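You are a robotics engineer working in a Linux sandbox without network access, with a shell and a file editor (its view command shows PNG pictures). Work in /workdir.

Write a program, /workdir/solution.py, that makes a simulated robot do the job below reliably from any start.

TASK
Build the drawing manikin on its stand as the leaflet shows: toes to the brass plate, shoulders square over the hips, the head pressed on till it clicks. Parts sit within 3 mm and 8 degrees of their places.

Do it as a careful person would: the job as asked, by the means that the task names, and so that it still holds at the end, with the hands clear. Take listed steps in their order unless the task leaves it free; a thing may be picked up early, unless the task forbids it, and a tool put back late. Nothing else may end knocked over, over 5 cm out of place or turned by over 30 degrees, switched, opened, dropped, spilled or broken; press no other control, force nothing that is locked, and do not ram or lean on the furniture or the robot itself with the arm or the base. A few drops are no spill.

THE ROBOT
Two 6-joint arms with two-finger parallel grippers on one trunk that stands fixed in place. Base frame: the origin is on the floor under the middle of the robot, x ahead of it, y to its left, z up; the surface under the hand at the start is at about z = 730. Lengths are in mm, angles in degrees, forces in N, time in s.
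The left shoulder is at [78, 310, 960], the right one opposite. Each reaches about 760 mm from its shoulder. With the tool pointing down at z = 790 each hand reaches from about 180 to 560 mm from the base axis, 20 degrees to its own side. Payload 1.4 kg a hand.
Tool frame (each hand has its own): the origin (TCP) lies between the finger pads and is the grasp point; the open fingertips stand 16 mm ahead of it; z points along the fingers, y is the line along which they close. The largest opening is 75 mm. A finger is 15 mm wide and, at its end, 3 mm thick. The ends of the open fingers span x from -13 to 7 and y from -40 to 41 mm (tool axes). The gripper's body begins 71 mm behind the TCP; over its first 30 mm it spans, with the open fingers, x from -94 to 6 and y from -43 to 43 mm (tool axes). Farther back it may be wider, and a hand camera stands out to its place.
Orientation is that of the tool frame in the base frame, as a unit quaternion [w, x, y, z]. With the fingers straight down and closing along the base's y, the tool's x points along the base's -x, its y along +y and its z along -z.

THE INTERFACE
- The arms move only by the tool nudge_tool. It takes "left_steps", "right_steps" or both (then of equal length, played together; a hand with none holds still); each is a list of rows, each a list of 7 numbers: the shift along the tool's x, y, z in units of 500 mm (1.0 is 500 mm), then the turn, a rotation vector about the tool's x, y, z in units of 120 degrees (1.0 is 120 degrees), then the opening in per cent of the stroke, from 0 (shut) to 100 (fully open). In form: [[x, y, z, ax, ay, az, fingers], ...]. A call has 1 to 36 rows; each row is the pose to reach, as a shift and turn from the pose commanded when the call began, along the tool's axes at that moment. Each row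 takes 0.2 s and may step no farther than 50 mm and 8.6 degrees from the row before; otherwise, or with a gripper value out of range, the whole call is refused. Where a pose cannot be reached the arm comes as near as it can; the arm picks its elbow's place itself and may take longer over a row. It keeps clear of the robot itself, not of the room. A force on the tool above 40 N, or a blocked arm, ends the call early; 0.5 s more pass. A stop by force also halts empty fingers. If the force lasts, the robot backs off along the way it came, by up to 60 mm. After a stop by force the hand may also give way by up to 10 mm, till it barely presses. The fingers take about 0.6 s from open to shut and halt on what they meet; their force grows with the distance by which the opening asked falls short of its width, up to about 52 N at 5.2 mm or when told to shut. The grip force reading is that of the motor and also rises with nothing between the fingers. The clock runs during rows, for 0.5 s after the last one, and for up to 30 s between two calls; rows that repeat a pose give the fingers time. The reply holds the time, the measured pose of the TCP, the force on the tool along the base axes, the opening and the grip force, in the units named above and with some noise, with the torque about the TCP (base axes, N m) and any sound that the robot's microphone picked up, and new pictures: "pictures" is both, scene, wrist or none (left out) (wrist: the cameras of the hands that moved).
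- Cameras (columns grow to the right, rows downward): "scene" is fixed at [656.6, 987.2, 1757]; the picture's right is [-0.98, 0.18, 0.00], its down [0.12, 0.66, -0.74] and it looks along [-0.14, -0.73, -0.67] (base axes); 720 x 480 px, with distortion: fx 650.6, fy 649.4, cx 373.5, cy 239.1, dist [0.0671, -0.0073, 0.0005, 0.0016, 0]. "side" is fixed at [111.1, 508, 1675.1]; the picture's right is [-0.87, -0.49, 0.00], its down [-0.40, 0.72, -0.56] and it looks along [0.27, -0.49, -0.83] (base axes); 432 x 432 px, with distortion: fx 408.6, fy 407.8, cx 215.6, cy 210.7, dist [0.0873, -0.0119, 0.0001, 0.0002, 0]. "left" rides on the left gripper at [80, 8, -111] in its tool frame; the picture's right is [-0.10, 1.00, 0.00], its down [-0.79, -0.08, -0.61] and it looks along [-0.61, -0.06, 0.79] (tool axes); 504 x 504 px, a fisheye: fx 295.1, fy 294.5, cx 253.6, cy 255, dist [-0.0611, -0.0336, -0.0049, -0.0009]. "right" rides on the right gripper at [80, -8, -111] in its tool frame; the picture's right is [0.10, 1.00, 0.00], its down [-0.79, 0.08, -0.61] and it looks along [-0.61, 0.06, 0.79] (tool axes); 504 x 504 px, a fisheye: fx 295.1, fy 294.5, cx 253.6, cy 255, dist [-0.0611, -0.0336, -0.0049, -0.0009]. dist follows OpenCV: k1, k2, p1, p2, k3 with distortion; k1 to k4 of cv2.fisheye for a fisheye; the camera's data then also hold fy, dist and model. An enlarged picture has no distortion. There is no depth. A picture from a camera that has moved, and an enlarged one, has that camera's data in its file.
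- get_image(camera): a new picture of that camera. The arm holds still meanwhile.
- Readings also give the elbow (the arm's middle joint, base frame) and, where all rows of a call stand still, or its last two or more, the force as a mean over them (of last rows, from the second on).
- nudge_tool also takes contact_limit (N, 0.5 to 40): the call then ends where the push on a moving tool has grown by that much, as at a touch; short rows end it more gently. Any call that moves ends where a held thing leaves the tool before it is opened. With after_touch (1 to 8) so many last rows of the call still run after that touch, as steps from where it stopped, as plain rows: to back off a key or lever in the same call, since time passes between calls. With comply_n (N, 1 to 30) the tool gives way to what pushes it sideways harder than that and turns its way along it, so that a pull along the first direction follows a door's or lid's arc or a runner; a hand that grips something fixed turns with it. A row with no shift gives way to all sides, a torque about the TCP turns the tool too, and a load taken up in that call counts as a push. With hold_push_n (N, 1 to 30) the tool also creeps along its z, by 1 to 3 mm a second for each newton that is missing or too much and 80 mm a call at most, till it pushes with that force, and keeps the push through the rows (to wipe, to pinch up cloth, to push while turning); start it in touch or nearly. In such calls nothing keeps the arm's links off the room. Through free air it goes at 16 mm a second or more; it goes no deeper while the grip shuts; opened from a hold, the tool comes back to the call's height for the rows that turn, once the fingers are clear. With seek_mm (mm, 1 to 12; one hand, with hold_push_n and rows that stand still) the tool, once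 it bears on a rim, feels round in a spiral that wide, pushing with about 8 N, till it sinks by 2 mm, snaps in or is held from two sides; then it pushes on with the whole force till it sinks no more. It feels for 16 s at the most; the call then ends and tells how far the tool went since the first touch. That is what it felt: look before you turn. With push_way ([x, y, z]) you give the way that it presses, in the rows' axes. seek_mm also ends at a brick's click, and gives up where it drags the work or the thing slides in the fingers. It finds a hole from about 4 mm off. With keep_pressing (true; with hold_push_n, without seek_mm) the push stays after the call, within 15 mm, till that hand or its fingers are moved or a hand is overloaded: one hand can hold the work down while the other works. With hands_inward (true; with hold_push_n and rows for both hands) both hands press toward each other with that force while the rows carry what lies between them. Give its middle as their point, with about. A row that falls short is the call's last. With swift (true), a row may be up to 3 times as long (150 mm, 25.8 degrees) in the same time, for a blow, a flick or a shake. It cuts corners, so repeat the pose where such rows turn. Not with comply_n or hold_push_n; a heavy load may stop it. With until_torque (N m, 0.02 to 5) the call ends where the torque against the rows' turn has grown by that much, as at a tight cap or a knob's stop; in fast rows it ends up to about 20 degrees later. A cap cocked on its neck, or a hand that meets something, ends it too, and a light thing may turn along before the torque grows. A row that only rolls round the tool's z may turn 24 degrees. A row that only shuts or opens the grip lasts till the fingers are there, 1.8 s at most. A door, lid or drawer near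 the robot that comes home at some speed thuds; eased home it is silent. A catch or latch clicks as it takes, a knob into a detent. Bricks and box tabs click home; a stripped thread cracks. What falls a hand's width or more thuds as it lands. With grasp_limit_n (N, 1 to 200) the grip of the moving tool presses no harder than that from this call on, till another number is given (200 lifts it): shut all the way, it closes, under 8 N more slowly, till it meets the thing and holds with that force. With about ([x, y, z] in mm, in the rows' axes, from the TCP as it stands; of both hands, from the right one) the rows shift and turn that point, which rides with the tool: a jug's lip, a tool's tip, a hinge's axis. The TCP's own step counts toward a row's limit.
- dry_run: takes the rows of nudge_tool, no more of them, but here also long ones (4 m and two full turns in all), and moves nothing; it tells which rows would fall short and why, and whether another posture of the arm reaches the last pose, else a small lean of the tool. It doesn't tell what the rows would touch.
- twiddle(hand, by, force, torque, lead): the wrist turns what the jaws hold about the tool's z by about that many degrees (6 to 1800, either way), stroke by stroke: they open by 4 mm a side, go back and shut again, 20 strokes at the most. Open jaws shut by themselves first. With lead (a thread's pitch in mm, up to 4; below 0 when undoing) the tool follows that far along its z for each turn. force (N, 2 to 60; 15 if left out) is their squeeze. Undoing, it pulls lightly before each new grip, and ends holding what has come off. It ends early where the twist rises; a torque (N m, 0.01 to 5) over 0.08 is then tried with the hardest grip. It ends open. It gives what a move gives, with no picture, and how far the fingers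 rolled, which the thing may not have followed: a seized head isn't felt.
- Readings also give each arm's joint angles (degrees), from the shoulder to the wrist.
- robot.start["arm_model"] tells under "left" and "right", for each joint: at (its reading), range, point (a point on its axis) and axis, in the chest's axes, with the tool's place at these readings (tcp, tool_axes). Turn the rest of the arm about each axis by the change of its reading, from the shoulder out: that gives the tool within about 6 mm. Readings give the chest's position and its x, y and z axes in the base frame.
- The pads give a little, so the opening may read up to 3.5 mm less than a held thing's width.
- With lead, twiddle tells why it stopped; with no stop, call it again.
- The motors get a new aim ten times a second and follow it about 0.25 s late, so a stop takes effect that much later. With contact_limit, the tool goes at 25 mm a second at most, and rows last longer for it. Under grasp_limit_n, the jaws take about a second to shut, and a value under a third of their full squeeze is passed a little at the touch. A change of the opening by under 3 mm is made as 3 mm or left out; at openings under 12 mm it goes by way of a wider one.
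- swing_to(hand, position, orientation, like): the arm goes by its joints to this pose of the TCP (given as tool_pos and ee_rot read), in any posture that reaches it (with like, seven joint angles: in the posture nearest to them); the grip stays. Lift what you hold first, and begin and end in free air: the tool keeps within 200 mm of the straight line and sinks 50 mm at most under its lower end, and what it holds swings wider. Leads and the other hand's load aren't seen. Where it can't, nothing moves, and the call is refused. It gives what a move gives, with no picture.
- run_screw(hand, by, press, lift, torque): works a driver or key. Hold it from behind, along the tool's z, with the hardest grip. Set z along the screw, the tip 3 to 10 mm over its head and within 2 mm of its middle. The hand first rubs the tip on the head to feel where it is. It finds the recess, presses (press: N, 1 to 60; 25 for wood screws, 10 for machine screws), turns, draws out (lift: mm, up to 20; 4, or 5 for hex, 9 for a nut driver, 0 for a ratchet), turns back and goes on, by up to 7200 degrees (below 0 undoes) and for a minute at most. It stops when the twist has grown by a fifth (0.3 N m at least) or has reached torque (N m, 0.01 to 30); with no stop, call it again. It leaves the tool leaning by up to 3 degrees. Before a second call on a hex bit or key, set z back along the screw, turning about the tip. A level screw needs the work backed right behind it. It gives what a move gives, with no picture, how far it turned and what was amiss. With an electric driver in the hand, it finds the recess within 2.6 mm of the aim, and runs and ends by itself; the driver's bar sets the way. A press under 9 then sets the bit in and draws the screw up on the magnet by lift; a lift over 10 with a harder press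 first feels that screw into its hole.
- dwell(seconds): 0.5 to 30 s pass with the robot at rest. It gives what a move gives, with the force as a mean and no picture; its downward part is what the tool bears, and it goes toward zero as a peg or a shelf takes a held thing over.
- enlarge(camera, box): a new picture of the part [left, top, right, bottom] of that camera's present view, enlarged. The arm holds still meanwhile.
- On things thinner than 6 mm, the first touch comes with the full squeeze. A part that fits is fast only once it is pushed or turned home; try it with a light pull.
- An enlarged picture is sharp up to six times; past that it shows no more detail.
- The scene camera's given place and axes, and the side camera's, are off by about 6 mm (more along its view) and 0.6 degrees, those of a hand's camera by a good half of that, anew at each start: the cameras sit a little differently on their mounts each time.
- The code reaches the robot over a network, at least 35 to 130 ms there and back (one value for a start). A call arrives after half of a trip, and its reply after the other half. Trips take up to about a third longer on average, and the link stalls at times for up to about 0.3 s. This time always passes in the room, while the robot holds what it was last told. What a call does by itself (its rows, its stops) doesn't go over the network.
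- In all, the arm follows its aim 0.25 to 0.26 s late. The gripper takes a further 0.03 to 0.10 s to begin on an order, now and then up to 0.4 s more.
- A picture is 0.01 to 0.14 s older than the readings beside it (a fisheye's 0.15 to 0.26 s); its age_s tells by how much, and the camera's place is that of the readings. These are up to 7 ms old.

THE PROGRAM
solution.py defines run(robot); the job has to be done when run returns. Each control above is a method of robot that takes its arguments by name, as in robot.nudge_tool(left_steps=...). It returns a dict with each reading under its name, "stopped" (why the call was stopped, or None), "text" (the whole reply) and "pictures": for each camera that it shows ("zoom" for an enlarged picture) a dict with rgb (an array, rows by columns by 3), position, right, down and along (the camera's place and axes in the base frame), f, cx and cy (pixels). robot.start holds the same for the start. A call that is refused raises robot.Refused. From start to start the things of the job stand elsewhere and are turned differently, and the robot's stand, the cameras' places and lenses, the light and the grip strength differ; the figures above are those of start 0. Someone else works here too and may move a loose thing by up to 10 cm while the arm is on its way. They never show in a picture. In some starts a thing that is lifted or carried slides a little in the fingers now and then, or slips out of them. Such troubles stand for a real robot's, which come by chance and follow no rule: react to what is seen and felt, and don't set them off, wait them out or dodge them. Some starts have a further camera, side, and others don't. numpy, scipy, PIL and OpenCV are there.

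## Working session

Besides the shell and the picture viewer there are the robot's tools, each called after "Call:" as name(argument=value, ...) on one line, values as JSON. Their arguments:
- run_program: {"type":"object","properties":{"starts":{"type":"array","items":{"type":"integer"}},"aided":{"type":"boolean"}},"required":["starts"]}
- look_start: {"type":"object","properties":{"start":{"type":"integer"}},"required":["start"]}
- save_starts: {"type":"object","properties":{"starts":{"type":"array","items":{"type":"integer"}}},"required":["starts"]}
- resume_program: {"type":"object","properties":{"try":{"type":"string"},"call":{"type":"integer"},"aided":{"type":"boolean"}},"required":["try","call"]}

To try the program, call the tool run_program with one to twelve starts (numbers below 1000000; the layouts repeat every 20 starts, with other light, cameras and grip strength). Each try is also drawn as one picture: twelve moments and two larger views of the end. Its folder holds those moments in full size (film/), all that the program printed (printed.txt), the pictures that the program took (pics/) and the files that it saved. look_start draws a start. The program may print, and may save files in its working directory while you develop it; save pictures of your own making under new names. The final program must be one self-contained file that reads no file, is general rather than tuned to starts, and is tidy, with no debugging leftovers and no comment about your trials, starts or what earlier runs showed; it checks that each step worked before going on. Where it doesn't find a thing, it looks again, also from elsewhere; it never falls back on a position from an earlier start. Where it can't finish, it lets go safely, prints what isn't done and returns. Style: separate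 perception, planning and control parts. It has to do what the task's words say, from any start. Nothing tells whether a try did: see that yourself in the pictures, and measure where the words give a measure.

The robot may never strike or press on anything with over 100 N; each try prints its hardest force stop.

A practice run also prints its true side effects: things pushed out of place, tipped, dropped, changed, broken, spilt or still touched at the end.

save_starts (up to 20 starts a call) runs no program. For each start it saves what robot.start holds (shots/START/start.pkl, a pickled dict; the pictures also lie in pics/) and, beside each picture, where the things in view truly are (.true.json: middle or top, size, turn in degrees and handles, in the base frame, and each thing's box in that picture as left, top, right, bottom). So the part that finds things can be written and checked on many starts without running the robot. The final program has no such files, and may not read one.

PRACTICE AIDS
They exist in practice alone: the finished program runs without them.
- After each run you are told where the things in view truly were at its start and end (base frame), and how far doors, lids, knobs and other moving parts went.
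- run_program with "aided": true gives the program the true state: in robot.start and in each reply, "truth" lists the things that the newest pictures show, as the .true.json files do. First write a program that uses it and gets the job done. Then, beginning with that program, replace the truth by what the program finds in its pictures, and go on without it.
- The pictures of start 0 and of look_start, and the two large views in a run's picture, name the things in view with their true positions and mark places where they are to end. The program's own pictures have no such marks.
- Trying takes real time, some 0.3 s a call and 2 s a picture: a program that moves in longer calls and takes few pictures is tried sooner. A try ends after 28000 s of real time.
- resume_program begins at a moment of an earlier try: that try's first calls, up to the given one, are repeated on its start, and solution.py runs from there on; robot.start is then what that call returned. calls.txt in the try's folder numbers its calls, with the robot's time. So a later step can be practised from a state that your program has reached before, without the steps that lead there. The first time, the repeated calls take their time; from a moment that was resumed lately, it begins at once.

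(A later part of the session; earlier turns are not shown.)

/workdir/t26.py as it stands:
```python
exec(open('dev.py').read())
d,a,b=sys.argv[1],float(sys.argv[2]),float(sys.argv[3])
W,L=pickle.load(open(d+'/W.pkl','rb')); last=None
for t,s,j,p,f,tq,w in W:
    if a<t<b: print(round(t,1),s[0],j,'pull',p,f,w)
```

```bash
cd /workdir && python3 t26.py runs/033_start6 950 1500 | grep ' l ' | cut -c1-150 | head -50; sed -n 338,343p runs/033_start6/calls.txt
```

```text
953.0 l [ 25.71  14.14 102.98   9.58  74.71 -13.77] pull [-0.31  0.4  -0.28  0.17 -0.22 -0.04] [-0.2, -0.4, 0.8] 47.8
956.8 l [  2.81 -15.37 110.98  53.65  90.82   1.74] pull [-0.25 -0.32  0.28  0.8   0.37  0.34] [1.7, -0.8, 0.9] 47.8
1050.8 l [  2.61 -15.57 111.3   53.87  90.9    1.89] pull [-0.1  -0.13 -0.04  0.58  0.3   0.2 ] [-0.3, -0.3, 0.1] 47.8
1055.7 l [ 27.14   6.   132.33 -23.54  73.38  -9.73] pull [ 0.18 -0.35  0.25  0.6   0.13  0.2 ] [0.7, 0.5, 0.2] 47.8
1353.2 l [  2.82 -15.59 111.79  52.76  90.49   1.54] pull [-0.25 -0.11 -0.52  1.67  0.67  0.52] [-0.4, 0.0, -0.5] 47.8
1356.4 l [  2.7  -15.6  111.78  52.76  90.37   1.45] pull [-0.14 -0.1  -0.51  1.66  0.79  0.61] [-0.7, -0.3, -1.4] 74.8
1360.1 l [  4.32  17.7  127.69 -11.13  91.22   0.89] pull [-0.35  0.22  0.78 -1.15  0.14  0.1 ] [-0.5, -1.0, 1.8] 74.8
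1363.7 l [  4.02  34.19 118.02 -18.99  91.23   0.89] pull [-0.59 -0.04  0.45  0.46  0.25  0.23] [-1.2, -0.7, 0.7] 74.8
1365.7 l [  3.84  38.45 114.48 -19.69  91.31   1.45] pull [-0.55  0.01  0.56  0.25  0.1  -0.26] [-0.8, -1.1, 0.0] 74.8
1366.6 l [  3.98  38.52 114.43 -19.71  91.33   1.43] pull [-0.34 -0.06  0.05  0.02 -0.01  0.01] [-2.8, -0.5, 0.3] 74.8
1368.9 l [  3.72  39.24 114.41 -20.33  91.39   0.98] pull [-0.5  -0.01  0.53 -0.2   0.11  0.15] [-2.1, 0.2, 0.0] 74.8
1369.7 l [  3.87  39.18 114.43 -20.28  91.29   1.02] pull [-0.34  0.05 -0.02 -0.05  0.09 -0.04] [-1.8, -0.6, 0.5] 74.8
1371.6 l [  3.92  39.19 114.39 -20.27  91.32   1.03] pull [-0.37 -0.58  0.78 -0.17  0.08 -0.03] [-0.1, 0.5, -0.2] 74.8
1372.8 l [  3.93  39.19 114.39 -20.26  91.31   1.03] pull [-0.34 -0.81  1.14 -0.29  0.11 -0.01] [1.8, -0.3, -1.4] 74.8
1379.5 l [  3.95  39.16 114.46 -20.29  91.39   1.04] pull [-0.36 -0.78  1.07 -0.27  0.04 -0.01] [2.0, 1.2, -1.8] 74.8
1386.2 l [  3.95  39.15 114.49 -20.28  91.39   1.04] pull [-0.36 -0.77  1.04 -0.28  0.04 -0.01] [1.9, 0.3, -0.9] 74.8
1392.8 l [  3.95  39.12 114.55 -20.3   91.39   1.04] pull [-0.37 -0.74  0.98 -0.26  0.04 -0.01] [2.0, -0.3, -0.1] 74.8
1399.5 l [  3.94  39.11 114.56 -20.3   91.39   1.03] pull [-0.36 -0.73  0.97 -0.26  0.04 -0.01] [1.5, 0.4, 0.6] 74.8
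1406.1 l [  3.95  39.09 114.62 -20.36  91.39   1.03] pull [-0.36 -0.72  0.92 -0.2   0.04 -0.01] [1.0, 0.2, -0.1] 74.8
1412.7 l [  3.95  39.05 114.67 -20.39  91.39   1.03] pull [-0.36 -0.68  0.87 -0.17  0.04 -0.01] [0.5, 0.9, -0.5] 74.8
1419.4 l [  3.95  39.05 114.67 -20.39  91.39   1.03] pull [-0.36 -0.68  0.87 -0.17  0.04 -0.01] [0.6, 0.2, -0.3] 74.8
1426.0 l [  3.95  39.02 114.69 -20.38  91.39   1.03] pull [-0.36 -0.65  0.85 -0.18  0.04 -0.01] [0.8, 0.7, -0.4] 74.8
1432.7 l [  3.95  39.01 114.7  -20.37  91.39   1.03] pull [-0.36 -0.64  0.83 -0.19  0.04 -0.01] [0.7, -0.5, -1.3] 74.8
1439.3 l [  3.96  38.99 114.73 -20.4   91.39   1.04] pull [-0.37 -0.62  0.8  -0.16  0.04 -0.02] [1.4, 0.0, -0.3] 74.8
1446.0 l [  3.96  38.96 114.74 -20.4   91.39   1.04] pull [-0.37 -0.59  0.79 -0.16  0.04 -0.02] [1.2, -0.4, -0.7] 74.8
1452.6 l [  3.96  38.96 114.74 -20.4   91.39   1.04] pull [-0.37 -0.59  0.79 -0.16  0.04 -0.02] [0.3, 0.7, -0.5] 74.8
1459.3 l [  3.96  38.95 114.75 -20.39  91.39   1.04] pull [-0.37 -0.58  0.79 -0.17  0.04 -0.02] [0.7, 0.0, -0.1] 74.8
1465.9 l [  3.96  38.92 114.78 -20.38  91.39   1.04] pull [-0.37 -0.56  0.76 -0.18  0.04 -0.02] [1.6, -0.5, -0.6] 74.8
1466.8 l [  4.05  38.93 114.77 -20.4   91.41   1.09] pull [-0.28 -0.    0.01  0.02 -0.02 -0.05] [-2.1, -0.2, 0.7] 74.8
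1467.6 l [  4.08  38.94 114.75 -20.41  91.4    1.09] pull [-0.23 -0.01  0.02  0.01  0.   -0.01] [-2.1, 0.2, 0.6] 74.8
1469.6 l [  3.82  39.16 114.8  -20.9   91.68   1.71] pull [-0.37  0.05  0.25  0.18  0.13 -0.19] [-2.7, 0.5, 0.7] 74.8
1470.5 l [  3.96  39.13 114.77 -20.83  91.69   1.71] pull [-0.33  0.03  0.03 -0.06 -0.01  0.01] [-2.9, 0.3, 0.1] 74.8
1472.3 l [  3.99  39.13 114.71 -20.79  91.71   1.71] pull [-0.36 -0.64  1.   -0.32 -0.03  0.  ] [1.6, 0.8, -1.2] 74.8
1478.9 l [  4.    39.12 114.75 -20.82  91.71   1.71] pull [-0.37 -0.63  0.96 -0.29 -0.03 -0.  ] [1.0, -0.3, -1.2] 74.8
1485.6 l [  4.    39.12 114.75 -20.82  91.71   1.71] pull [-0.37 -0.63  0.96 -0.29 -0.03 -0.  ] [0.7, 0.5, -0.7] 74.8
1492.2 l [  4.    39.09 114.77 -20.8   91.71   1.71] pull [-0.37 -0.6   0.94 -0.3  -0.03 -0.  ] [1.0, -0.3, -0.5] 74.8
1498.9 l [  4.01  39.07 114.79 -20.8   91.71   1.72] pull [-0.38 -0.58  0.92 -0.31 -0.03 -0.01] [0.7, 0.9, -0.1] 74.8
338 1046.5 s nudge_tool
339 1047.4 s swing_to
340 1048.8 s nudge_tool
341 1050.8 s nudge_tool
342 1051.0 s enlarge
343 1055.7 s nudge_tool
```

```bash
cd /workdir && python3 t26.py runs/033_start6 1692 1792 | grep ' l ' | cut -c1-150; grep -n "fit .* t=17[0-9][0-9]" runs/033_start6/log.txt | cut -c1-150; ls runs/033_start6/film
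```

```text
1696.0 l [  2.63 -15.4  111.61  53.41  91.75   2.42] pull [-0.07 -0.29 -0.35  1.04 -0.49 -0.3 ] [1.4, -1.5, -0.3] 59.8
1701.8 l [ 12.46  62.78  43.29  79.93 129.38 104.74] pull [-0.11 -0.06  0.99  0.14  1.01  0.65] [-7.5, 3.2, -0.4] 59.8
1704.8 l [ 12.49  67.    49.48  71.12 130.91 105.48] pull [-0.05 -0.92  1.48 -0.96 -0.11 -0.15] [0.3, 0.6, -0.9] 59.8
1706.7 l [ 12.52  68.59  49.84  69.03 130.63 105.51] pull [-0.07 -1.06  1.99 -1.13  0.09 -0.08] [4.8, -1.7, -1.1] 59.8
1707.5 l [ 12.67  68.36  49.96  68.87 130.64 105.46] pull [-0.34  0.22 -0.12  0.15 -0.01  0.04] [-7.4, 2.2, 0.1] 59.8
1709.3 l [ 12.67  68.43  49.76  69.07 130.61 105.57] pull [ 0.05 -0.62  1.09  0.22 -0.04  0.36] [-1.8, 1.3, -1.1] 59.8
1710.5 l [ 12.67  68.46  49.7   69.13 130.6  105.57] pull [ 0.03 -0.88  1.55  0.01 -0.04  0.34] [-0.4, 1.1, 0.0] 59.8
1711.8 l [ 12.67  68.45  49.69  69.14 130.6  105.57] pull [ 0.02 -0.98  1.75 -0.1  -0.03  0.33] [-0.2, 1.3, -1.1] 59.8
1713.0 l [ 12.67  68.46  49.68  69.13 130.61 105.58] pull [-0.   -1.08  1.92 -0.15 -0.05  0.33] [-0.3, 0.9, 0.0] 59.8
1714.2 l [ 12.67  68.56  49.47  69.23 130.61 105.57] pull [ 0.   -1.24  2.24 -0.31 -0.05  0.34] [5.4, -2.3, 0.0] 59.8
1720.9 l [ 12.67  68.54  49.53  69.22 130.63 105.59] pull [-0.03 -1.22  2.18 -0.29 -0.06  0.33] [4.9, -1.4, -0.5] 59.8
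1727.5 l [ 12.67  68.49  49.65  69.21 130.58 105.6 ] pull [-0.05 -1.17  2.06 -0.28 -0.01  0.32] [4.9, -1.0, -0.4] 59.8
1734.2 l [ 12.7   68.43  49.77  69.24 130.63 105.58] pull [-0.11 -1.11  1.95 -0.31 -0.07  0.33] [3.8, 0.1, -1.3] 59.8
1740.8 l [ 12.71  68.39  49.84  69.23 130.6  105.58] pull [-0.12 -1.07  1.88 -0.3  -0.03  0.33] [3.5, -0.5, -0.3] 59.8
1747.5 l [ 13.04  68.36  49.9   69.25 130.63 105.6 ] pull [-0.15 -1.05  1.82 -0.32 -0.07  0.32] [3.5, -0.5, -0.1] 59.8
1748.4 l [ 12.96  68.1   48.17  69.51 130.58 105.6 ] pull [-0.13  0.25  1.69 -0.25  0.05  0.  ] [-3.3, 1.8, 0.7] 59.8
1749.2 l [ 12.97  67.94  46.68  69.87 130.63 105.6 ] pull [-0.2   0.15  1.45 -0.35 -0.05 -0.  ] [-3.8, 1.2, 0.5] 59.8
1752.0 l [ 12.74  69.13  48.7   68.99 130.64 105.56] pull [-0.33 -0.18  0.94 -0.42  0.17 -0.04] [-4.4, 1.4, 0.0] 59.8
1752.8 l [ 12.83  68.93  46.86  69.13 130.61 105.62] pull [-0.28  0.19  1.79 -0.13  0.03 -0.06] [-8.1, 2.6, 0.8] 59.8
1755.2 l [ 12.73  71.51  44.84  72.03 130.63 107.58] pull [-0.33 -0.97  1.94 -0.87 -0.1  -0.1 ] [-8.1, 2.6, -0.2] 59.8
1756.0 l [ 12.82  71.13  42.85  72.44 130.6  107.62] pull [-0.29  0.36  1.94 -0.4   0.02 -0.04] [-12.0, 2.2, 0.5] 59.8
1758.4 l [ 12.74  71.5   44.31  73.07 130.65 107.91] pull [-0.34 -0.24  0.95 -0.68 -0.17  0.08] [-4.9, 1.7, 0.0] 59.8
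1759.4 l [ 12.88  71.27  43.6   72.92 130.63 107.93] pull [-0.33  0.22  0.7   0.15  0.02 -0.01] [-9.2, 3.1, 0.7] 59.8
1761.7 l [ 12.82  71.25  45.33  71.92 130.64 107.41] pull [-0.34 -0.31  0.57 -0.18 -0.05  0.22] [-6.2, 1.2, -0.4] 59.8
1762.6 l [ 12.82  70.99  44.4   71.71 130.6  107.4 ] pull [-0.2   0.25  0.9   0.21  0.03  0.  ] [-8.2, 3.5, 0.3] 59.8
1764.9 l [ 13.    70.98  42.71  72.71 130.64 107.68] pull [-0.15  0.08  2.71 -0.67 -0.03  0.11] [-7.5, 3.0, 1.6] 59.8
1765.7 l [ 12.92  70.57  41.57  72.61 130.66 107.69] pull [-0.13  0.39  1.11  0.09 -0.01 -0.01] [-9.3, 2.7, 1.4] 59.8
1768.8 l [ 12.74  80.04  26.01  74.22 130.64 109.35] pull [-0.53 -1.42  4.25  7.64 -0.47  0.78] [0.3, 0.4, 1.3] 59.7
1771.0 l [ 12.96  80.23  26.11  73.72 132.03 109.31] pull [-0.05 -1.29  1.54 -0.99 -0.01  0.08] [8.3, -3.9, 1.1] 59.7
1773.6 l [ 13.3   80.89  29.39  73.3  132.94 109.29] pull [-0.06 -1.79 -0.17 -0.57 -0.07  0.05] [11.3, -3.5, -0.6] 59.8
1775.6 l [ 13.3   77.32  26.84  74.96 132.9  109.28] pull [-0.11  1.41 -1.87  4.77  0.04  0.01] [2.5, -1.1, -0.9] 59.8
1778.3 l [ 12.96  77.03  26.82  74.03 131.11 104.93] pull [ 0.07 -1.61 -1.    0.05 -0.11 -0.23] [9.6, -3.3, -2.6] 59.8
1780.8 l [ 12.8   79.7   26.38  74.1  130.16 103.31] pull [ 0.02 -1.88  0.32 -0.5  -0.03 -0.52] [9.3, -2.7, -1.9] 59.8
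1783.4 l [ 12.35  79.11  27.2   73.1  128.41  99.67] pull [ 0.05 -2.08  0.02  0.03 -0.06 -0.63] [9.9, -3.4, -2.9] 59.8
1788.4 l [  2.78 -15.31 109.84  55.53  92.21   2.66] pull [-0.21 -0.38  1.39 -1.03 -0.92 -0.52] [3.1, -0.3, 2.9] 59.8
221:      fit 107 t=1701.8 forearm:0.65 hand:1.00 hips:1.00 f:0.96 f:0.84
222:      fit 108 t=1701.8 hips:0.92
223:      fit 109 t=1707.5 hips:0.71
224:      fit 110 t=1707.5 hips:0.70
225:      fit 111 t=1707.5 hips:0.72
227:      fit 112 t=1749.2 hips:0.83
228:      fit 113 t=1752.8 hips:0.79
229:      fit 114 t=1752.8 hips:0.76
230:      fit 115 t=1752.8 hips:0.78
231:      fit 116 t=1756.0 hips:0.71
232:      fit 117 t=1756.0 hips:0.70
233:      fit 118 t=1756.0 hips:0.72
234:      fit 119 t=1759.4 hips:0.74
235:      fit 120 t=1759.4 hips:0.74
236:      fit 121 t=1759.4 hips:0.74
237:      fit 122 t=1762.6 hips:0.73
238:      fit 123 t=1762.6 hips:0.74
239:      fit 124 t=1762.6 hips:0.74
240:      fit 125 t=1765.7 hips:0.25
241:      fit 126 t=1765.7 hips:0.86
254:      fit 127 t=1793.1 upper arm:0.91 waist:0.86 forearm:0.80 hand:0.95 thigh:0.55 shin:0.78 stand:0.77 head:0.55 hand:0.78 shin:0.95 thigh:0.88 c
255:      fit 128 t=1793.1 hips:0.78
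00_0s.png
01_121s.png
02_434s.png
03_943s.png
04_1453s.png
05_2218s.png
06_3375s.png
07_4156s.png
08_5116s.png
09_6294s.png
10_8154s.png
11_9780s.png
```

```bash
cd /workdir && wc -l src/*.py && cat build.sh && cat src/g_arm.py
```

```text
   96 src/a_geom.py
  227 src/b_model.py
  213 src/c_vision.py
  291 src/d_belief.py
  134 src/e_world.py
  347 src/f_plan.py
  157 src/g_arm.py
  411 src/h_job.py
 1876 total
#!/bin/bash
# usage: build.sh experiment.py
cd /workdir; cat src/*.py devlib.py devrun.py "$@" > solution.py; python3 -m py_compile solution.py
# ======================================================================================
# Control 1: moving one arm, whose joints are soft and stick.
# ======================================================================================


class Arm:
    """A joint slips only once its command leads it by some way; under a lesser pull it creeps."""

    CREEP_PULL = np.array([0.33, 1.1, 0.45, 0.8, 0.5, 0.5])
    CREEP_RATE = np.array([0.023, 0.0072, 0.021, 0.005, 0.002, 0.006])  # per second
    LOAD_SHARE = np.array([0, 0.9, 0.6, 0.3, 0, 0])  # of the friction at the usual load
    USUAL_LOAD = np.array([1, 7, 4.7, 0.85, 1, 1])  # N m
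    STIFFNESS = np.array([1.4, 1.4, 1.4, 0.17, 0.17, 0.17])  # N m per degree
    FELT = np.array([0.65, 0.65, 0.65, 0.07, 0.07, 0.07])  # the part of it that the force reading shows
    FOLD = np.array([0, -0.5, 1, -0.5, 0, 0])

    def __init__(self, robot, world, hand):
        self.robot, self.world, self.hand = robot, world, hand
        self.lead = np.array([[0.5, 1.3, 1.05, 1.45, 1.0, 0.85], [-0.5, -1.85, -1.45, -1.5, -1.0, -0.85]])
        self.fingers = 100.0
        self.reply = robot.start

    def take(self, reply):
        self.reply = reply
        for hand in self.world.hands:
            hand.take(reply)

    def send(self, commands, **options):
        """Plays joint commands, one a row, as steps of the tool."""
        hand = self.hand
        rows, last = [], hand.command
        for command in commands:
            gap = difference(*hand.linkage.pose(np.array([last, command])))
            rows += list(np.linspace(last, command, int(max(norm(gap[:3]) / 45, norm(gap[3:]) / 7.5)) + 2)[1:])
            last = command
        for first in range(0, len(rows), 36):
            chunk = np.array(rows[first:first + 36])
            steps = twist(inv(hand.linkage.pose(hand.command)) @ hand.linkage.pose(chunk)) / ([500] * 3 + [120] * 3)
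            steps = [[*map(float, step), self.fingers] for step in steps]
            try:
                reply = self.robot.nudge_tool(**{hand.side + "_steps": steps}, pictures="none", **options)
            except self.robot.Refused as refusal:
                raise Trouble(f"a move of the {hand.side} arm was refused: {refusal}") from refusal
            if reply["stopped"] or "out of reach" in reply["text"]:
                self.regain(reply)
                raise Trouble(f"the {hand.side} arm was stopped: {reply['stopped'] or 'out of reach'}")
            hand.command = chunk[-1]
            self.take(reply)
        return self.reply

    def regain(self, reply):
        """After a stop the command is unknown; a move to where the hand is makes it known again."""
        side = self.hand.side
        self.hand.command = self.hand.read(reply)
        with contextlib.suppress(self.robot.Refused):
            reply = self.robot.swing_to(hand=side, position=reply[side + "_tool_pos"],
                                        orientation=reply[side + "_ee_rot"], like=reply[side + "_joint angles"])
        self.take(reply)

    def steady(self):
        """Takes the pull off the joints, but for enough to keep the first one's backlash taken up."""
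        pull = np.eye(6)[0] * np.copysign(0.2, self.hand.pull[0])
        for _ in range(3):
            self.send([self.hand.command_for(self.hand.joints, pull)])
            if abs(self.hand.pull[0]) > self.hand.TAUT:
                break

    def follow(self, postures, spacing=26):
        """Goes through the postures, each joint's command leading it by what its friction takes."""
        hand = self.hand
        commands, way, last = [], np.zeros(6), hand.joints
        for posture in postures:
            if np.abs(posture - last).max() > 0.02:
                change = posture - last
                way = np.sign(change) * (np.abs(change) > 0.15)
                for joints in joint_line(hand, last, posture, spacing)[1:]:
                    friction = 1 + self.LOAD_SHARE * (np.abs(hand.linkage.load(joints)) / self.USUAL_LOAD - 1)
                    commands.append(hand.command_for(joints, np.select([way > 0, way < 0], self.lead) * friction))
                last = posture
        if commands:
            self.send(commands + commands[-1:] * 2 + [hand.command_for(last, np.eye(6)[0] * 0.25 * way[0])])
            short = np.clip(last - hand.joints, -0.6, 0.6) * (np.abs(change) > 1)
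            self.lead += 0.15 * short * np.array([way > 0, way < 0])

    def travel(self, joints):
        self.follow(plan_route(self.world, self.hand, joints))

    def slide(self, goal, spacing=12):
        """A straight move of the tool, as far as the arm reaches; it ends some two millimetres off."""
        tool = self.hand.tool.pose
        count = int(norm(origin(goal) - origin(tool)) / 20) + 1
        joints, miss = self.hand.solve(between(tool, goal, np.arange(1, count + 1) / count), self.hand.joints)
        self.follow(joints[np.maximum.accumulate(miss) < 3], spacing)

    def fold_error(self):
        """By how much the motors' aims miss the command in the fold of the arm, as the force reading shows."""
        hand = self.hand
        force_by_pull = -inv(hand.linkage.jacobian(hand.joints).T)[:3] * RAD * 1000 * self.FELT
        fold = force_by_pull @ self.FOLD
        return (self.reply[hand.side + "_wrist_force"] - force_by_pull @ hand.pull) @ fold / (fold @ fold)

    def lean(self, pull):
        """Puts a pull on the first three joints, turning the command as little as the wrist's joints allow."""
        hand = self.hand
        command = hand.command_for(hand.joints, np.r_[pull, 0, 0, 0] - 0.8 * self.fold_error() * self.FOLD)
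        turns = hand.linkage.jacobian(hand.joints)[3:]
        wrist = np.linalg.solve(turns[:, 3:], turns @ (hand.command - command))
        command[3:] += np.clip(wrist, -self.CREEP_PULL[3:], self.CREEP_PULL[3:])
        self.send([command] * 3)

    def creep(self, point, goal, axis=Z, across=0.2, along=0.6):
        """Brings a point of the tool to a goal, slowly: across the axis sooner than along it.

        It gives up when a joint slips or when the point comes no nearer.
        """
        hand = self.hand
        distances = [np.inf] * 10
        while True:
            at = apply(hand.tool.pose, point)
            height = (goal - at) @ axis
            aside = goal - at - height * axis
            distances.append(2 * norm(aside) + abs(height))
            if (norm(aside) < across and abs(height) < along) or min(distances[-10:]) > min(distances[:-10]) - 0.2:
                break
            way = aside + np.clip(height, -1, 1) * axis
            speeds = hand.linkage.jacobian(hand.true_joints(hand.joints), point)[:3] * self.CREEP_RATE
            velocity = speeds @ (hand.pull + self.fold_error() * self.FOLD)
            if velocity @ unit(way) > max(0.7 * norm(velocity), 0.02):
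                self.send([hand.command] * int(np.clip(way @ velocity / (velocity @ velocity) - 0.5, 0.6, 6) / 0.2))
            else:
                pull = np.linalg.solve(speeds[:, :3], way)
                self.lean(pull / max(np.abs(pull / self.CREEP_PULL[:3]).max(), 3.5))
            if norm(apply(hand.tool.pose, point) - at) > 2:
                break
        self.steady()

    def press(self, tool, point, force):
        """Pulls at the joints so that a point of the tool, posed so, bears with this force on what it touches."""
        hand = self.hand
        joints = hand.solve(tool, hand.joints)[0]
        torque = force @ hand.linkage.jacobian(hand.true_joints(joints), point)[:3] / RAD / 1000
        command = hand.command_for(joints, torque / self.STIFFNESS)
        return self.send(list(np.linspace(hand.command, command, 4)[1:]) + [command] * 2)

    def grip(self, width, **options):
        self.fingers = float(np.clip(width / STROKE * 100, 0, 100))
        return self.send([self.hand.command] * 4, **options)

    def picture(self, points=None, margin=10):
        """A view from this hand's camera: all of it, or enlarged around some points."""
        side = self.hand.side
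        if points is None:
            return self.hand.view(self.robot.get_image(camera=side)["pictures"][side])
        reply = self.robot.enlarge(camera=side, box=self.hand.frame_around(points, margin))
        return self.hand.view(reply["pictures"]["zoom"])
```

```bash
cd /workdir && cat src/h_job.py
```

```text
# ======================================================================================
# Control 2: looking, and the job step by step.
# ======================================================================================


def outline(part):
    return apply(part.pose, part.shape.points)


class Eyes:
    """Takes pictures with the hands' cameras and brings the world up to date with them."""

    def __init__(self, world, arms, slots):
        self.world, self.belief, self.arms, self.slots = world, world.belief, arms, slots

    def missing(self):
        """The kinds of which the leaflet needs more than have been found."""
        known = [part.kind for part in self.world.parts]
        needed = [slot.kind for slot in self.slots]
        return {kind for kind in needed if known.count(kind) < needed.count(kind)}

    def glance(self, hand):
        """A whole picture from one hand, which tells where that hand truly is."""
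        view = self.arms[hand].picture()
        held = [each.held for each in self.world.hands]
        for stand in self.world.loose(STAND):
            if self.belief.doubt(stand, hand.camera)[:3].max() > 6:
                self.belief.fit([view], [stand])
        self.belief.fit([view], [part for part in self.world.parts if part not in held] + hand.fingers)
        return view

    def discover(self, hand, fallen):
        """Looks for the missing things from where the hand is, also for fallen ones if so told."""
        view = self.glance(hand)
        for material, kinds in ((WALNUT, [STAND]), (WOOD, PARTS)):
            if not self.missing() & set(kinds):
                continue
            search = Search(self.world, view, fallen)
            tried = []
            for guesses in sorted((search.guesses(kinds, pixel) for pixel in search.seeds(material)),
                                  key=lambda guesses: -guesses[0][0]):
                best, kind, rest = guesses[0]
                points = apply(self.world.board.pose @ rest, kind.shape.points)
                if (any(score > max(best - 0.2, 0.33) and each in self.missing() for score, each, _ in guesses)
                        and all(norm(points.mean(0) - place) > 22 for place in tried)):
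                    tried.append(points.mean(0))
                    self.identify(hand, kinds, points, fallen)

    def identify(self, hand, kinds, points, fallen):
        """Tells from an enlarged picture what is about these points, and takes it in if it is missing."""
        view = self.arms[hand].picture(points, margin=22)
        pixel = view.lens.project(apply(inv(hand.camera.pose), (points.min(0) + points.max(0)) / 2))
        found = recognise(self.world, view, Search(self.world, view, fallen).guesses(kinds, pixel))
        if found and found[0] in self.missing():
            part = self.world.add(*found, FOUND)
            self.belief.fit([view], [part])
            self.world.displace(part)

    def survey(self, least=0, fallen=False):
        """Goes from lookout to lookout, to so many at least, until nothing is missing."""
        for count, (place, yaw, pitch) in enumerate(LOOKOUTS):
            for hand, arm in self.arms.items():
                if count < least or self.missing():
                    lookout = frame(np.multiply(place, (1, hand.outward, 1))) @ attitude(yaw * hand.outward, pitch)
                    with contextlib.suppress(Trouble):
                        arm.travel(hand.solve(lookout, hand.home)[0])
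                        self.discover(hand, fallen)
        for hand, arm in self.arms.items():
            arm.travel(hand.home)

    def refit(self, part, views, doubt):
        """Fits a part anew, allowing for that much of an unseen motion, or else for more; tells how well it matches."""
        saved = found = self.belief.save()
        best = 0.0
        for scale in (1, 3, 8):
            self.belief.blur(part, part.unsure(doubt * scale))
            score = self.belief.fit(views, self.world.parts)[part]
            if score > max(best, 0.4) + 0.08:
                best, found = score, self.belief.save()
            self.belief.restore(saved)
            if best > 0.82:
                break
        self.belief.restore(found)
        return best

    def measure(self, part, hands, doubt, around=np.zeros((0, 3))):
        """Finds a part anew in enlarged pictures; one that seems to have slid in the fingers, in whole ones first."""
        def closely():
            for hand in hands:
                self.belief.blur(hand.tool, TOOL_PLAY * 0.4)
            return self.refit(part, [self.arms[hand].picture(np.r_[outline(part), around]) for hand in hands], doubt)

        score = closely()
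        if score < 0.7 and any(hand.held is part for hand in hands):
            saved = self.belief.save()
            self.refit(part, [self.arms[hand].picture() for hand in hands], IN_HAND * 2)
            if closely() > score:
                return
            self.belief.restore(saved)
        if not score:
            raise Trouble(f"the {part.kind.name} is not where it was")

    def measure_at(self, slot, part, doubt):
        """Finds a part together with the top of what it is to rest on; tells its shift and turn from its place."""
        for other in self.slots[1:]:
            if other.part and other.part is not part:
                self.belief.blur(other.part, other.part.unsure(JOSTLED))
        below = apply(slot.target(), [(x, y, -45) for x in (-25, 25) for y in (-25, 25)])
        self.measure(part, self.world.hands, doubt, below)
        return slot.error(part)

    def inspect(self, slots):
        """Looks at some filled slots from two sides; tells those whose parts are not seen to sit."""
        spot, sight = np.mean([outline(slot.part).mean(0) for slot in slots], 0), None
        for hand, arm in self.arms.items():
            arm.travel(plan_watch(self.world, hand, spot, sight, ignore=self.world.parts))
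            self.glance(hand)
            sight = spot - origin(hand.camera.pose)
        faulty = list(slots)
        for slot in slots:
            with contextlib.suppress(Trouble):
                if sits(self.measure_at(slot, slot.part, JOSTLED)):
                    faulty.remove(slot)
        return faulty


class Builder:
    def __init__(self, robot):
        self.world = World(robot.start)
        self.belief = self.world.belief
        self.arms = {hand: Arm(robot, self.world, hand) for hand in self.world.hands}
        self.stand, self.slots = leaflet()
        self.eyes = Eyes(self.world, self.arms, [self.stand] + self.slots)
        self.ways_out = {}  # for a hand that is at work, the straight move that frees it
        self.part = None  # the part that is on its way
        for hand in self.world.hands:
            self.belief.fit([hand.view(robot.start["pictures"][hand.side])], hand.fingers)

    def holder(self):
        return next((hand for hand in self.world.hands if hand.held), None)

    # ---- Taking a part ----

    def fetch(self, slot):
        """Picks up a part for the slot, if need be by way of a handier pose; tells which hand holds it."""
        if not self.world.loose(slot.kind):
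            self.eyes.survey(fallen=True)
        if not self.world.loose(slot.kind):
            raise Trouble(f"no {slot.kind.name} is to be seen")
        place = origin(slot.ideal())
        part = self.part = min(self.world.loose(slot.kind), key=lambda each: norm(origin(each.pose) - place))
        hand, stance, halfway = plan_fetching(self.world, part, slot)
        if halfway is not None:
            self.pick(hand, part, stance)
            self.set_down(hand, halfway)
            hand, stance = plan_mounting(self.world, part, part.pose, slot)
        self.pick(hand, part, stance)
        return hand

    def pick(self, hand, part, stance):
        arm = self.arms[hand]
        leeway = [3, 2, 1.2] if tilt(part.pose) > FALLEN else [2, 1.3, 2.5]

        def grasp(share=0.0):
            return part.pose @ frame(stance.way * share) @ stance.grasp

        def excess():
            return norm(origin(inv(grasp()) @ hand.tool.pose) / leeway)

        self.world.tried.append(grasp())
        arm.grip(stance.opening)
        arm.travel(hand.solve(grasp(1), stance.joints)[0])
        self.eyes.glance(hand)
        self.eyes.measure(part, [hand], ON_BOARD * 2)
        self.ways_out[hand] = part.pose[:3, :3] @ stance.way
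        arm.slide(grasp(0.25))
        arm.slide(grasp(0.04), 6)
        for enough in np.linspace(1, 1.6, 8):
            arm.steady()
            self.eyes.measure(part, [hand], ON_BOARD * 0.5)
            if excess() <= enough:
                break
            if excess() > 3.5:
                arm.slide(grasp(), 6)
            else:
                arm.creep(np.zeros(3), origin(between(grasp(), hand.tool.pose, 0.5 / excess())), across=0.4)
        else:
            raise Trouble(f"the fingers do not come to stand around the {part.kind.name}")
        self.take_hold(hand, part, stance.width)
        self.ways_out[hand] = LIFT * Z
        self.back_out(hand)
        self.eyes.measure(part, [hand], IN_HAND)

    def take_hold(self, hand, part, width):
        arm = self.arms[hand]
        arm.grip(0, grasp_limit_n=min(part.kind.squeeze, 20))
        if hand.width < EMPTY or abs(hand.width + 1 - width) > 5:
            raise Trouble(f"the fingers did not close on the {part.kind.name} as they should")
        arm.grip(0, grasp_limit_n=part.kind.squeeze)
        rest = inv(hand.tool.pose) @ part.pose
        rest = moved(Y, -apply(rest, origin(inv(rest)) * Z)[1]) @ rest
        self.belief.hang(part, hand.tool, rest, part.unsure(IN_HAND))
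        hand.held = part

    # ---- Leaving it on the board ----

    def settle_on(self, hand, goal, lift):
        """Chooses how the held part is to be turned about its axis at the goal; tells the hand's stance there."""
        part = hand.held
        spin, stance = plan_placing(self.world, hand, goal, lift)
        self.belief.hang(part, hand.tool, inv(hand.tool.pose) @ part.pose @ turned(Z, -spin), part.unsure(IN_HAND))
        return stance

    def set_down(self, hand, pose):
        arm, part, board = self.arms[hand], hand.held, self.world.board
        stance = self.settle_on(hand, pose, LIFT * Z)
        rest = inv(board.pose) @ pose
        arm.travel(hand.solve(hand.tool_for(moved(Z, LIFT) @ pose), stance.joints)[0])
        self.eyes.glance(hand)
        self.ways_out[hand] = LIFT * Z
        for height in (8, 2, -2):
            arm.slide(hand.tool_for(board.pose @ moved(Z, height) @ rest), 6)
        arm.grip(stance.opening)
        hand.held = None
        self.ways_out[hand] = pose[:3, :3] @ stance.way
        aside = difference(rest, inv(board.pose) @ part.pose)[:2]
        part.parent, part.rest = board, frame((*aside, 0)) @ rest
        self.belief.fade(part, part.unsure(ON_BOARD))
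        self.eyes.measure(part, [hand], ON_BOARD)
        self.withdraw()

    def put_away(self):
        """Leaves what a hand still holds on a free place of the board."""
        hand = self.holder()
        for pose in free_poses(self.world, hand.held) if hand else ():
            with contextlib.suppress(Trouble):
                self.set_down(hand, pose)
            if hand.held is None:
                break

    # ---- Putting it on ----

    def bring(self, hand, slot):
        """Carries the held part to over its pin, where the other hand watches it from the side."""
        part, other, goal = hand.held, self.world.other(hand), slot.ideal()
        try:
            stance = self.settle_on(hand, goal, slot.approach())
        except Trouble:
            self.put_away()
            raise
        hover = plan_hover(hand, hand.tool_for(goal, slot.pin + HOVER), stance.joints)
        spot = origin(goal @ moved(Z, slot.pin))
        sight = spot - origin(hand.tool_for(goal, slot.pin) @ hand.camera.rest)
        self.arms[other].travel(plan_watch(self.world, other, spot, sight, (hover, hand.width, hand.carried()),
                                           [part] + [below.part for below, _ in slot.seats]))
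        self.world.tried.append(other.tool.pose)
        self.eyes.glance(other)
        self.arms[hand].travel(hover)
        return stance

    def engage(self, hand, slot):
        """Lines the socket up with the pin and lowers it until the pin is in."""
        arm, part = self.arms[hand], hand.held
        doubt, most_turn = IN_HAND, 2 if len(slot.seats) > 1 else 5
        for _ in range(30):
            arm.steady()
            error = self.eyes.measure_at(slot, part, doubt)
            doubt = IN_HAND * 0.4
            target = slot.target()
            gap, aside, axis = error[2] - slot.pin, norm(error[:2]), target[:3, 2]
            self.ways_out[hand] = axis * (HOVER - gap)
            if gap < -1.2 and aside < 1.6:
                return
            if gap < 0.8 and aside > 1.1:
                arm.slide(moved(axis, 6 - gap) @ hand.tool.pose, 6)
            elif norm(origin(target) - origin(slot.ideal())) > 14:
                raise Trouble("the manikin is pushed aside")
            elif gap > 10 or aside > 4 or (gap > 0.8 and (norm(error[3:5]) > 2.5 or abs(error[5]) > most_turn)):
                arm.slide(hand.tool_for(target, slot.pin + 6), 6)
            else:
                goal = origin(target @ moved(Z, slot.pin + (1.8 if aside > 0.55 and gap > 0 else -3)))
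                arm.creep(origin(inv(hand.tool.pose) @ part.pose), goal, axis)
        raise Trouble(f"the {slot.name} does not go onto its pin")

    def lower(self, hand, slot):
        """Slides the held part down its pin."""
        for height in (0.5, -1.5, -3.5):
            self.arms[hand].slide(hand.tool_for(slot.ideal(), height), 4)
            error = self.eyes.measure_at(slot, hand.held, IN_HAND * 0.5)
            if error[2] < 1.5 and abs(error[5]) < 3:
                return

    def press_home(self, hand, slot):
        """Presses the held part down, harder and harder, until it clicks or the arm can do no more."""
        arm, part = self.arms[hand], hand.held
        place = slot.ideal()
        with contextlib.suppress(Trouble):
            for force in (4, 8, 11, 13, 15, 16):
                tool = hand.tool_for(place, origin(inv(place) @ part.pose)[2])
                text = arm.press(tool, origin(inv(hand.tool.pose) @ part.pose), -force * place[:3, 2])["text"]
                if "snap" in text or "click" in text:
                    break
            arm.press(hand.tool.pose, np.zeros(3), np.zeros(3))
        arm.steady()
        self.eyes.measure_at(slot, part, IN_HAND)

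    def let_go(self, hand, slot, stance):
        """Opens the fingers, and tells how far the part then is from its place."""
        part, carrier = self.part, slot.carrier()
        height = max(slot.error(part)[2], 0)
        self.arms[hand].grip(stance.opening)
        hand.held = None
        self.ways_out[hand] = slot.ideal()[:3, :3] @ stance.way
        rest = inv(carrier.pose) @ slot.target() @ moved(Z, min(height, 14) / 2)
        self.belief.hang(part, carrier, rest, part.unsure(LET_GO))
        return self.eyes.measure_at(slot, part, LET_GO * 0.5)

    def mount(self, hand, slot):
        """Puts the held part on, and takes it again while it does not sit well."""
        part = hand.held
        stance = self.bring(hand, slot)
        self.engage(hand, slot)
        for again in range(4):
            with contextlib.suppress(Trouble):
                if again:
                    self.take_hold(hand, part, stance.width)
                    self.eyes.measure_at(slot, part, IN_HAND)
                (self.press_home if slot.kind is HEAD else self.lower)(hand, slot)
            if hand.held and slot.error(part)[2] > slot.pin - 1.5:
                raise Trouble(f"the {slot.name} has missed its pin")
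            if sits(self.let_go(hand, slot, stance), 0.55):
                break
        slot.part, self.part = part, None

    # ---- The job ----

    def back_out(self, hand):
        self.arms[hand].slide(frame(self.ways_out[hand]) @ hand.tool.pose)
        del self.ways_out[hand]

    def withdraw(self):
        """Frees the hands and brings the empty ones back to their resting places."""
        for hand in list(self.ways_out):
            self.back_out(hand)
        for hand in sorted(self.world.hands, key=lambda each: -origin(each.tool.pose)[0]):
            if hand.held is None:
                self.arms[hand].travel(hand.home)

    def recover(self):
        """Keeps a part that is still in the fingers; one that is not will have to be found again."""
        for hand, arm in self.arms.items():
            if hand.held:
                arm.grip(0)
                if hand.width < EMPTY:
                    hand.held = None
            if hand.held is None and arm.fingers == 0:
                arm.grip(min(hand.width + 22, STROKE))
        if self.part and not self.holder():
            self.world.forget(self.part)
            self.part = None
        self.withdraw()
        if self.holder():
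            self.eyes.measure(self.part, [self.holder()], IN_HAND * 2)

    def fill(self, slot):
        for attempt in range(6):
            try:
                if attempt == 3:
                    self.clear_hands()
                if attempt:
                    self.recover()
                if slot.part is None:
                    self.mount(self.holder() or self.fetch(slot), slot)
                self.withdraw()
                self.world.tried.clear()
                return
            except Trouble as trouble:
                print(f"{slot.name}: {trouble}")
        raise Trouble(f"the {slot.name} could not be put on")

    def build(self):
        """Builds the manikin; tells the slots whose parts do not sit in the end."""
        self.eyes.survey(least=4)
        if self.eyes.missing():
            self.eyes.survey(fallen=True)
        if STAND in self.eyes.missing():
            raise Trouble("the stand is not to be seen")
        self.stand.part = self.world.loose(STAND)[0]
        self.world.fence()
        for slot in self.slots:
            self.fill(slot)
        return [slot for group in (self.slots[:4], self.slots[4:8], self.slots[8:]) for slot in self.eyes.inspect(group)]

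    def clear_hands(self):
        """Leaves nothing in the fingers, and the hands clear."""
        for step in (self.recover, self.put_away, self.withdraw):
            try:
                step()
            except Trouble as trouble:
                print(f"Clearing the hands: {trouble}")


def run(robot):
    builder = Builder(robot)
    try:
        undone = builder.build()
    except Trouble as trouble:
        print(f"Stopped: {trouble}.")
        undone = [slot for slot in builder.slots if slot.part is None]
    builder.clear_hands()
    print("Not done: " + ", ".join(slot.name for slot in undone) if undone else "The manikin is built.")
```

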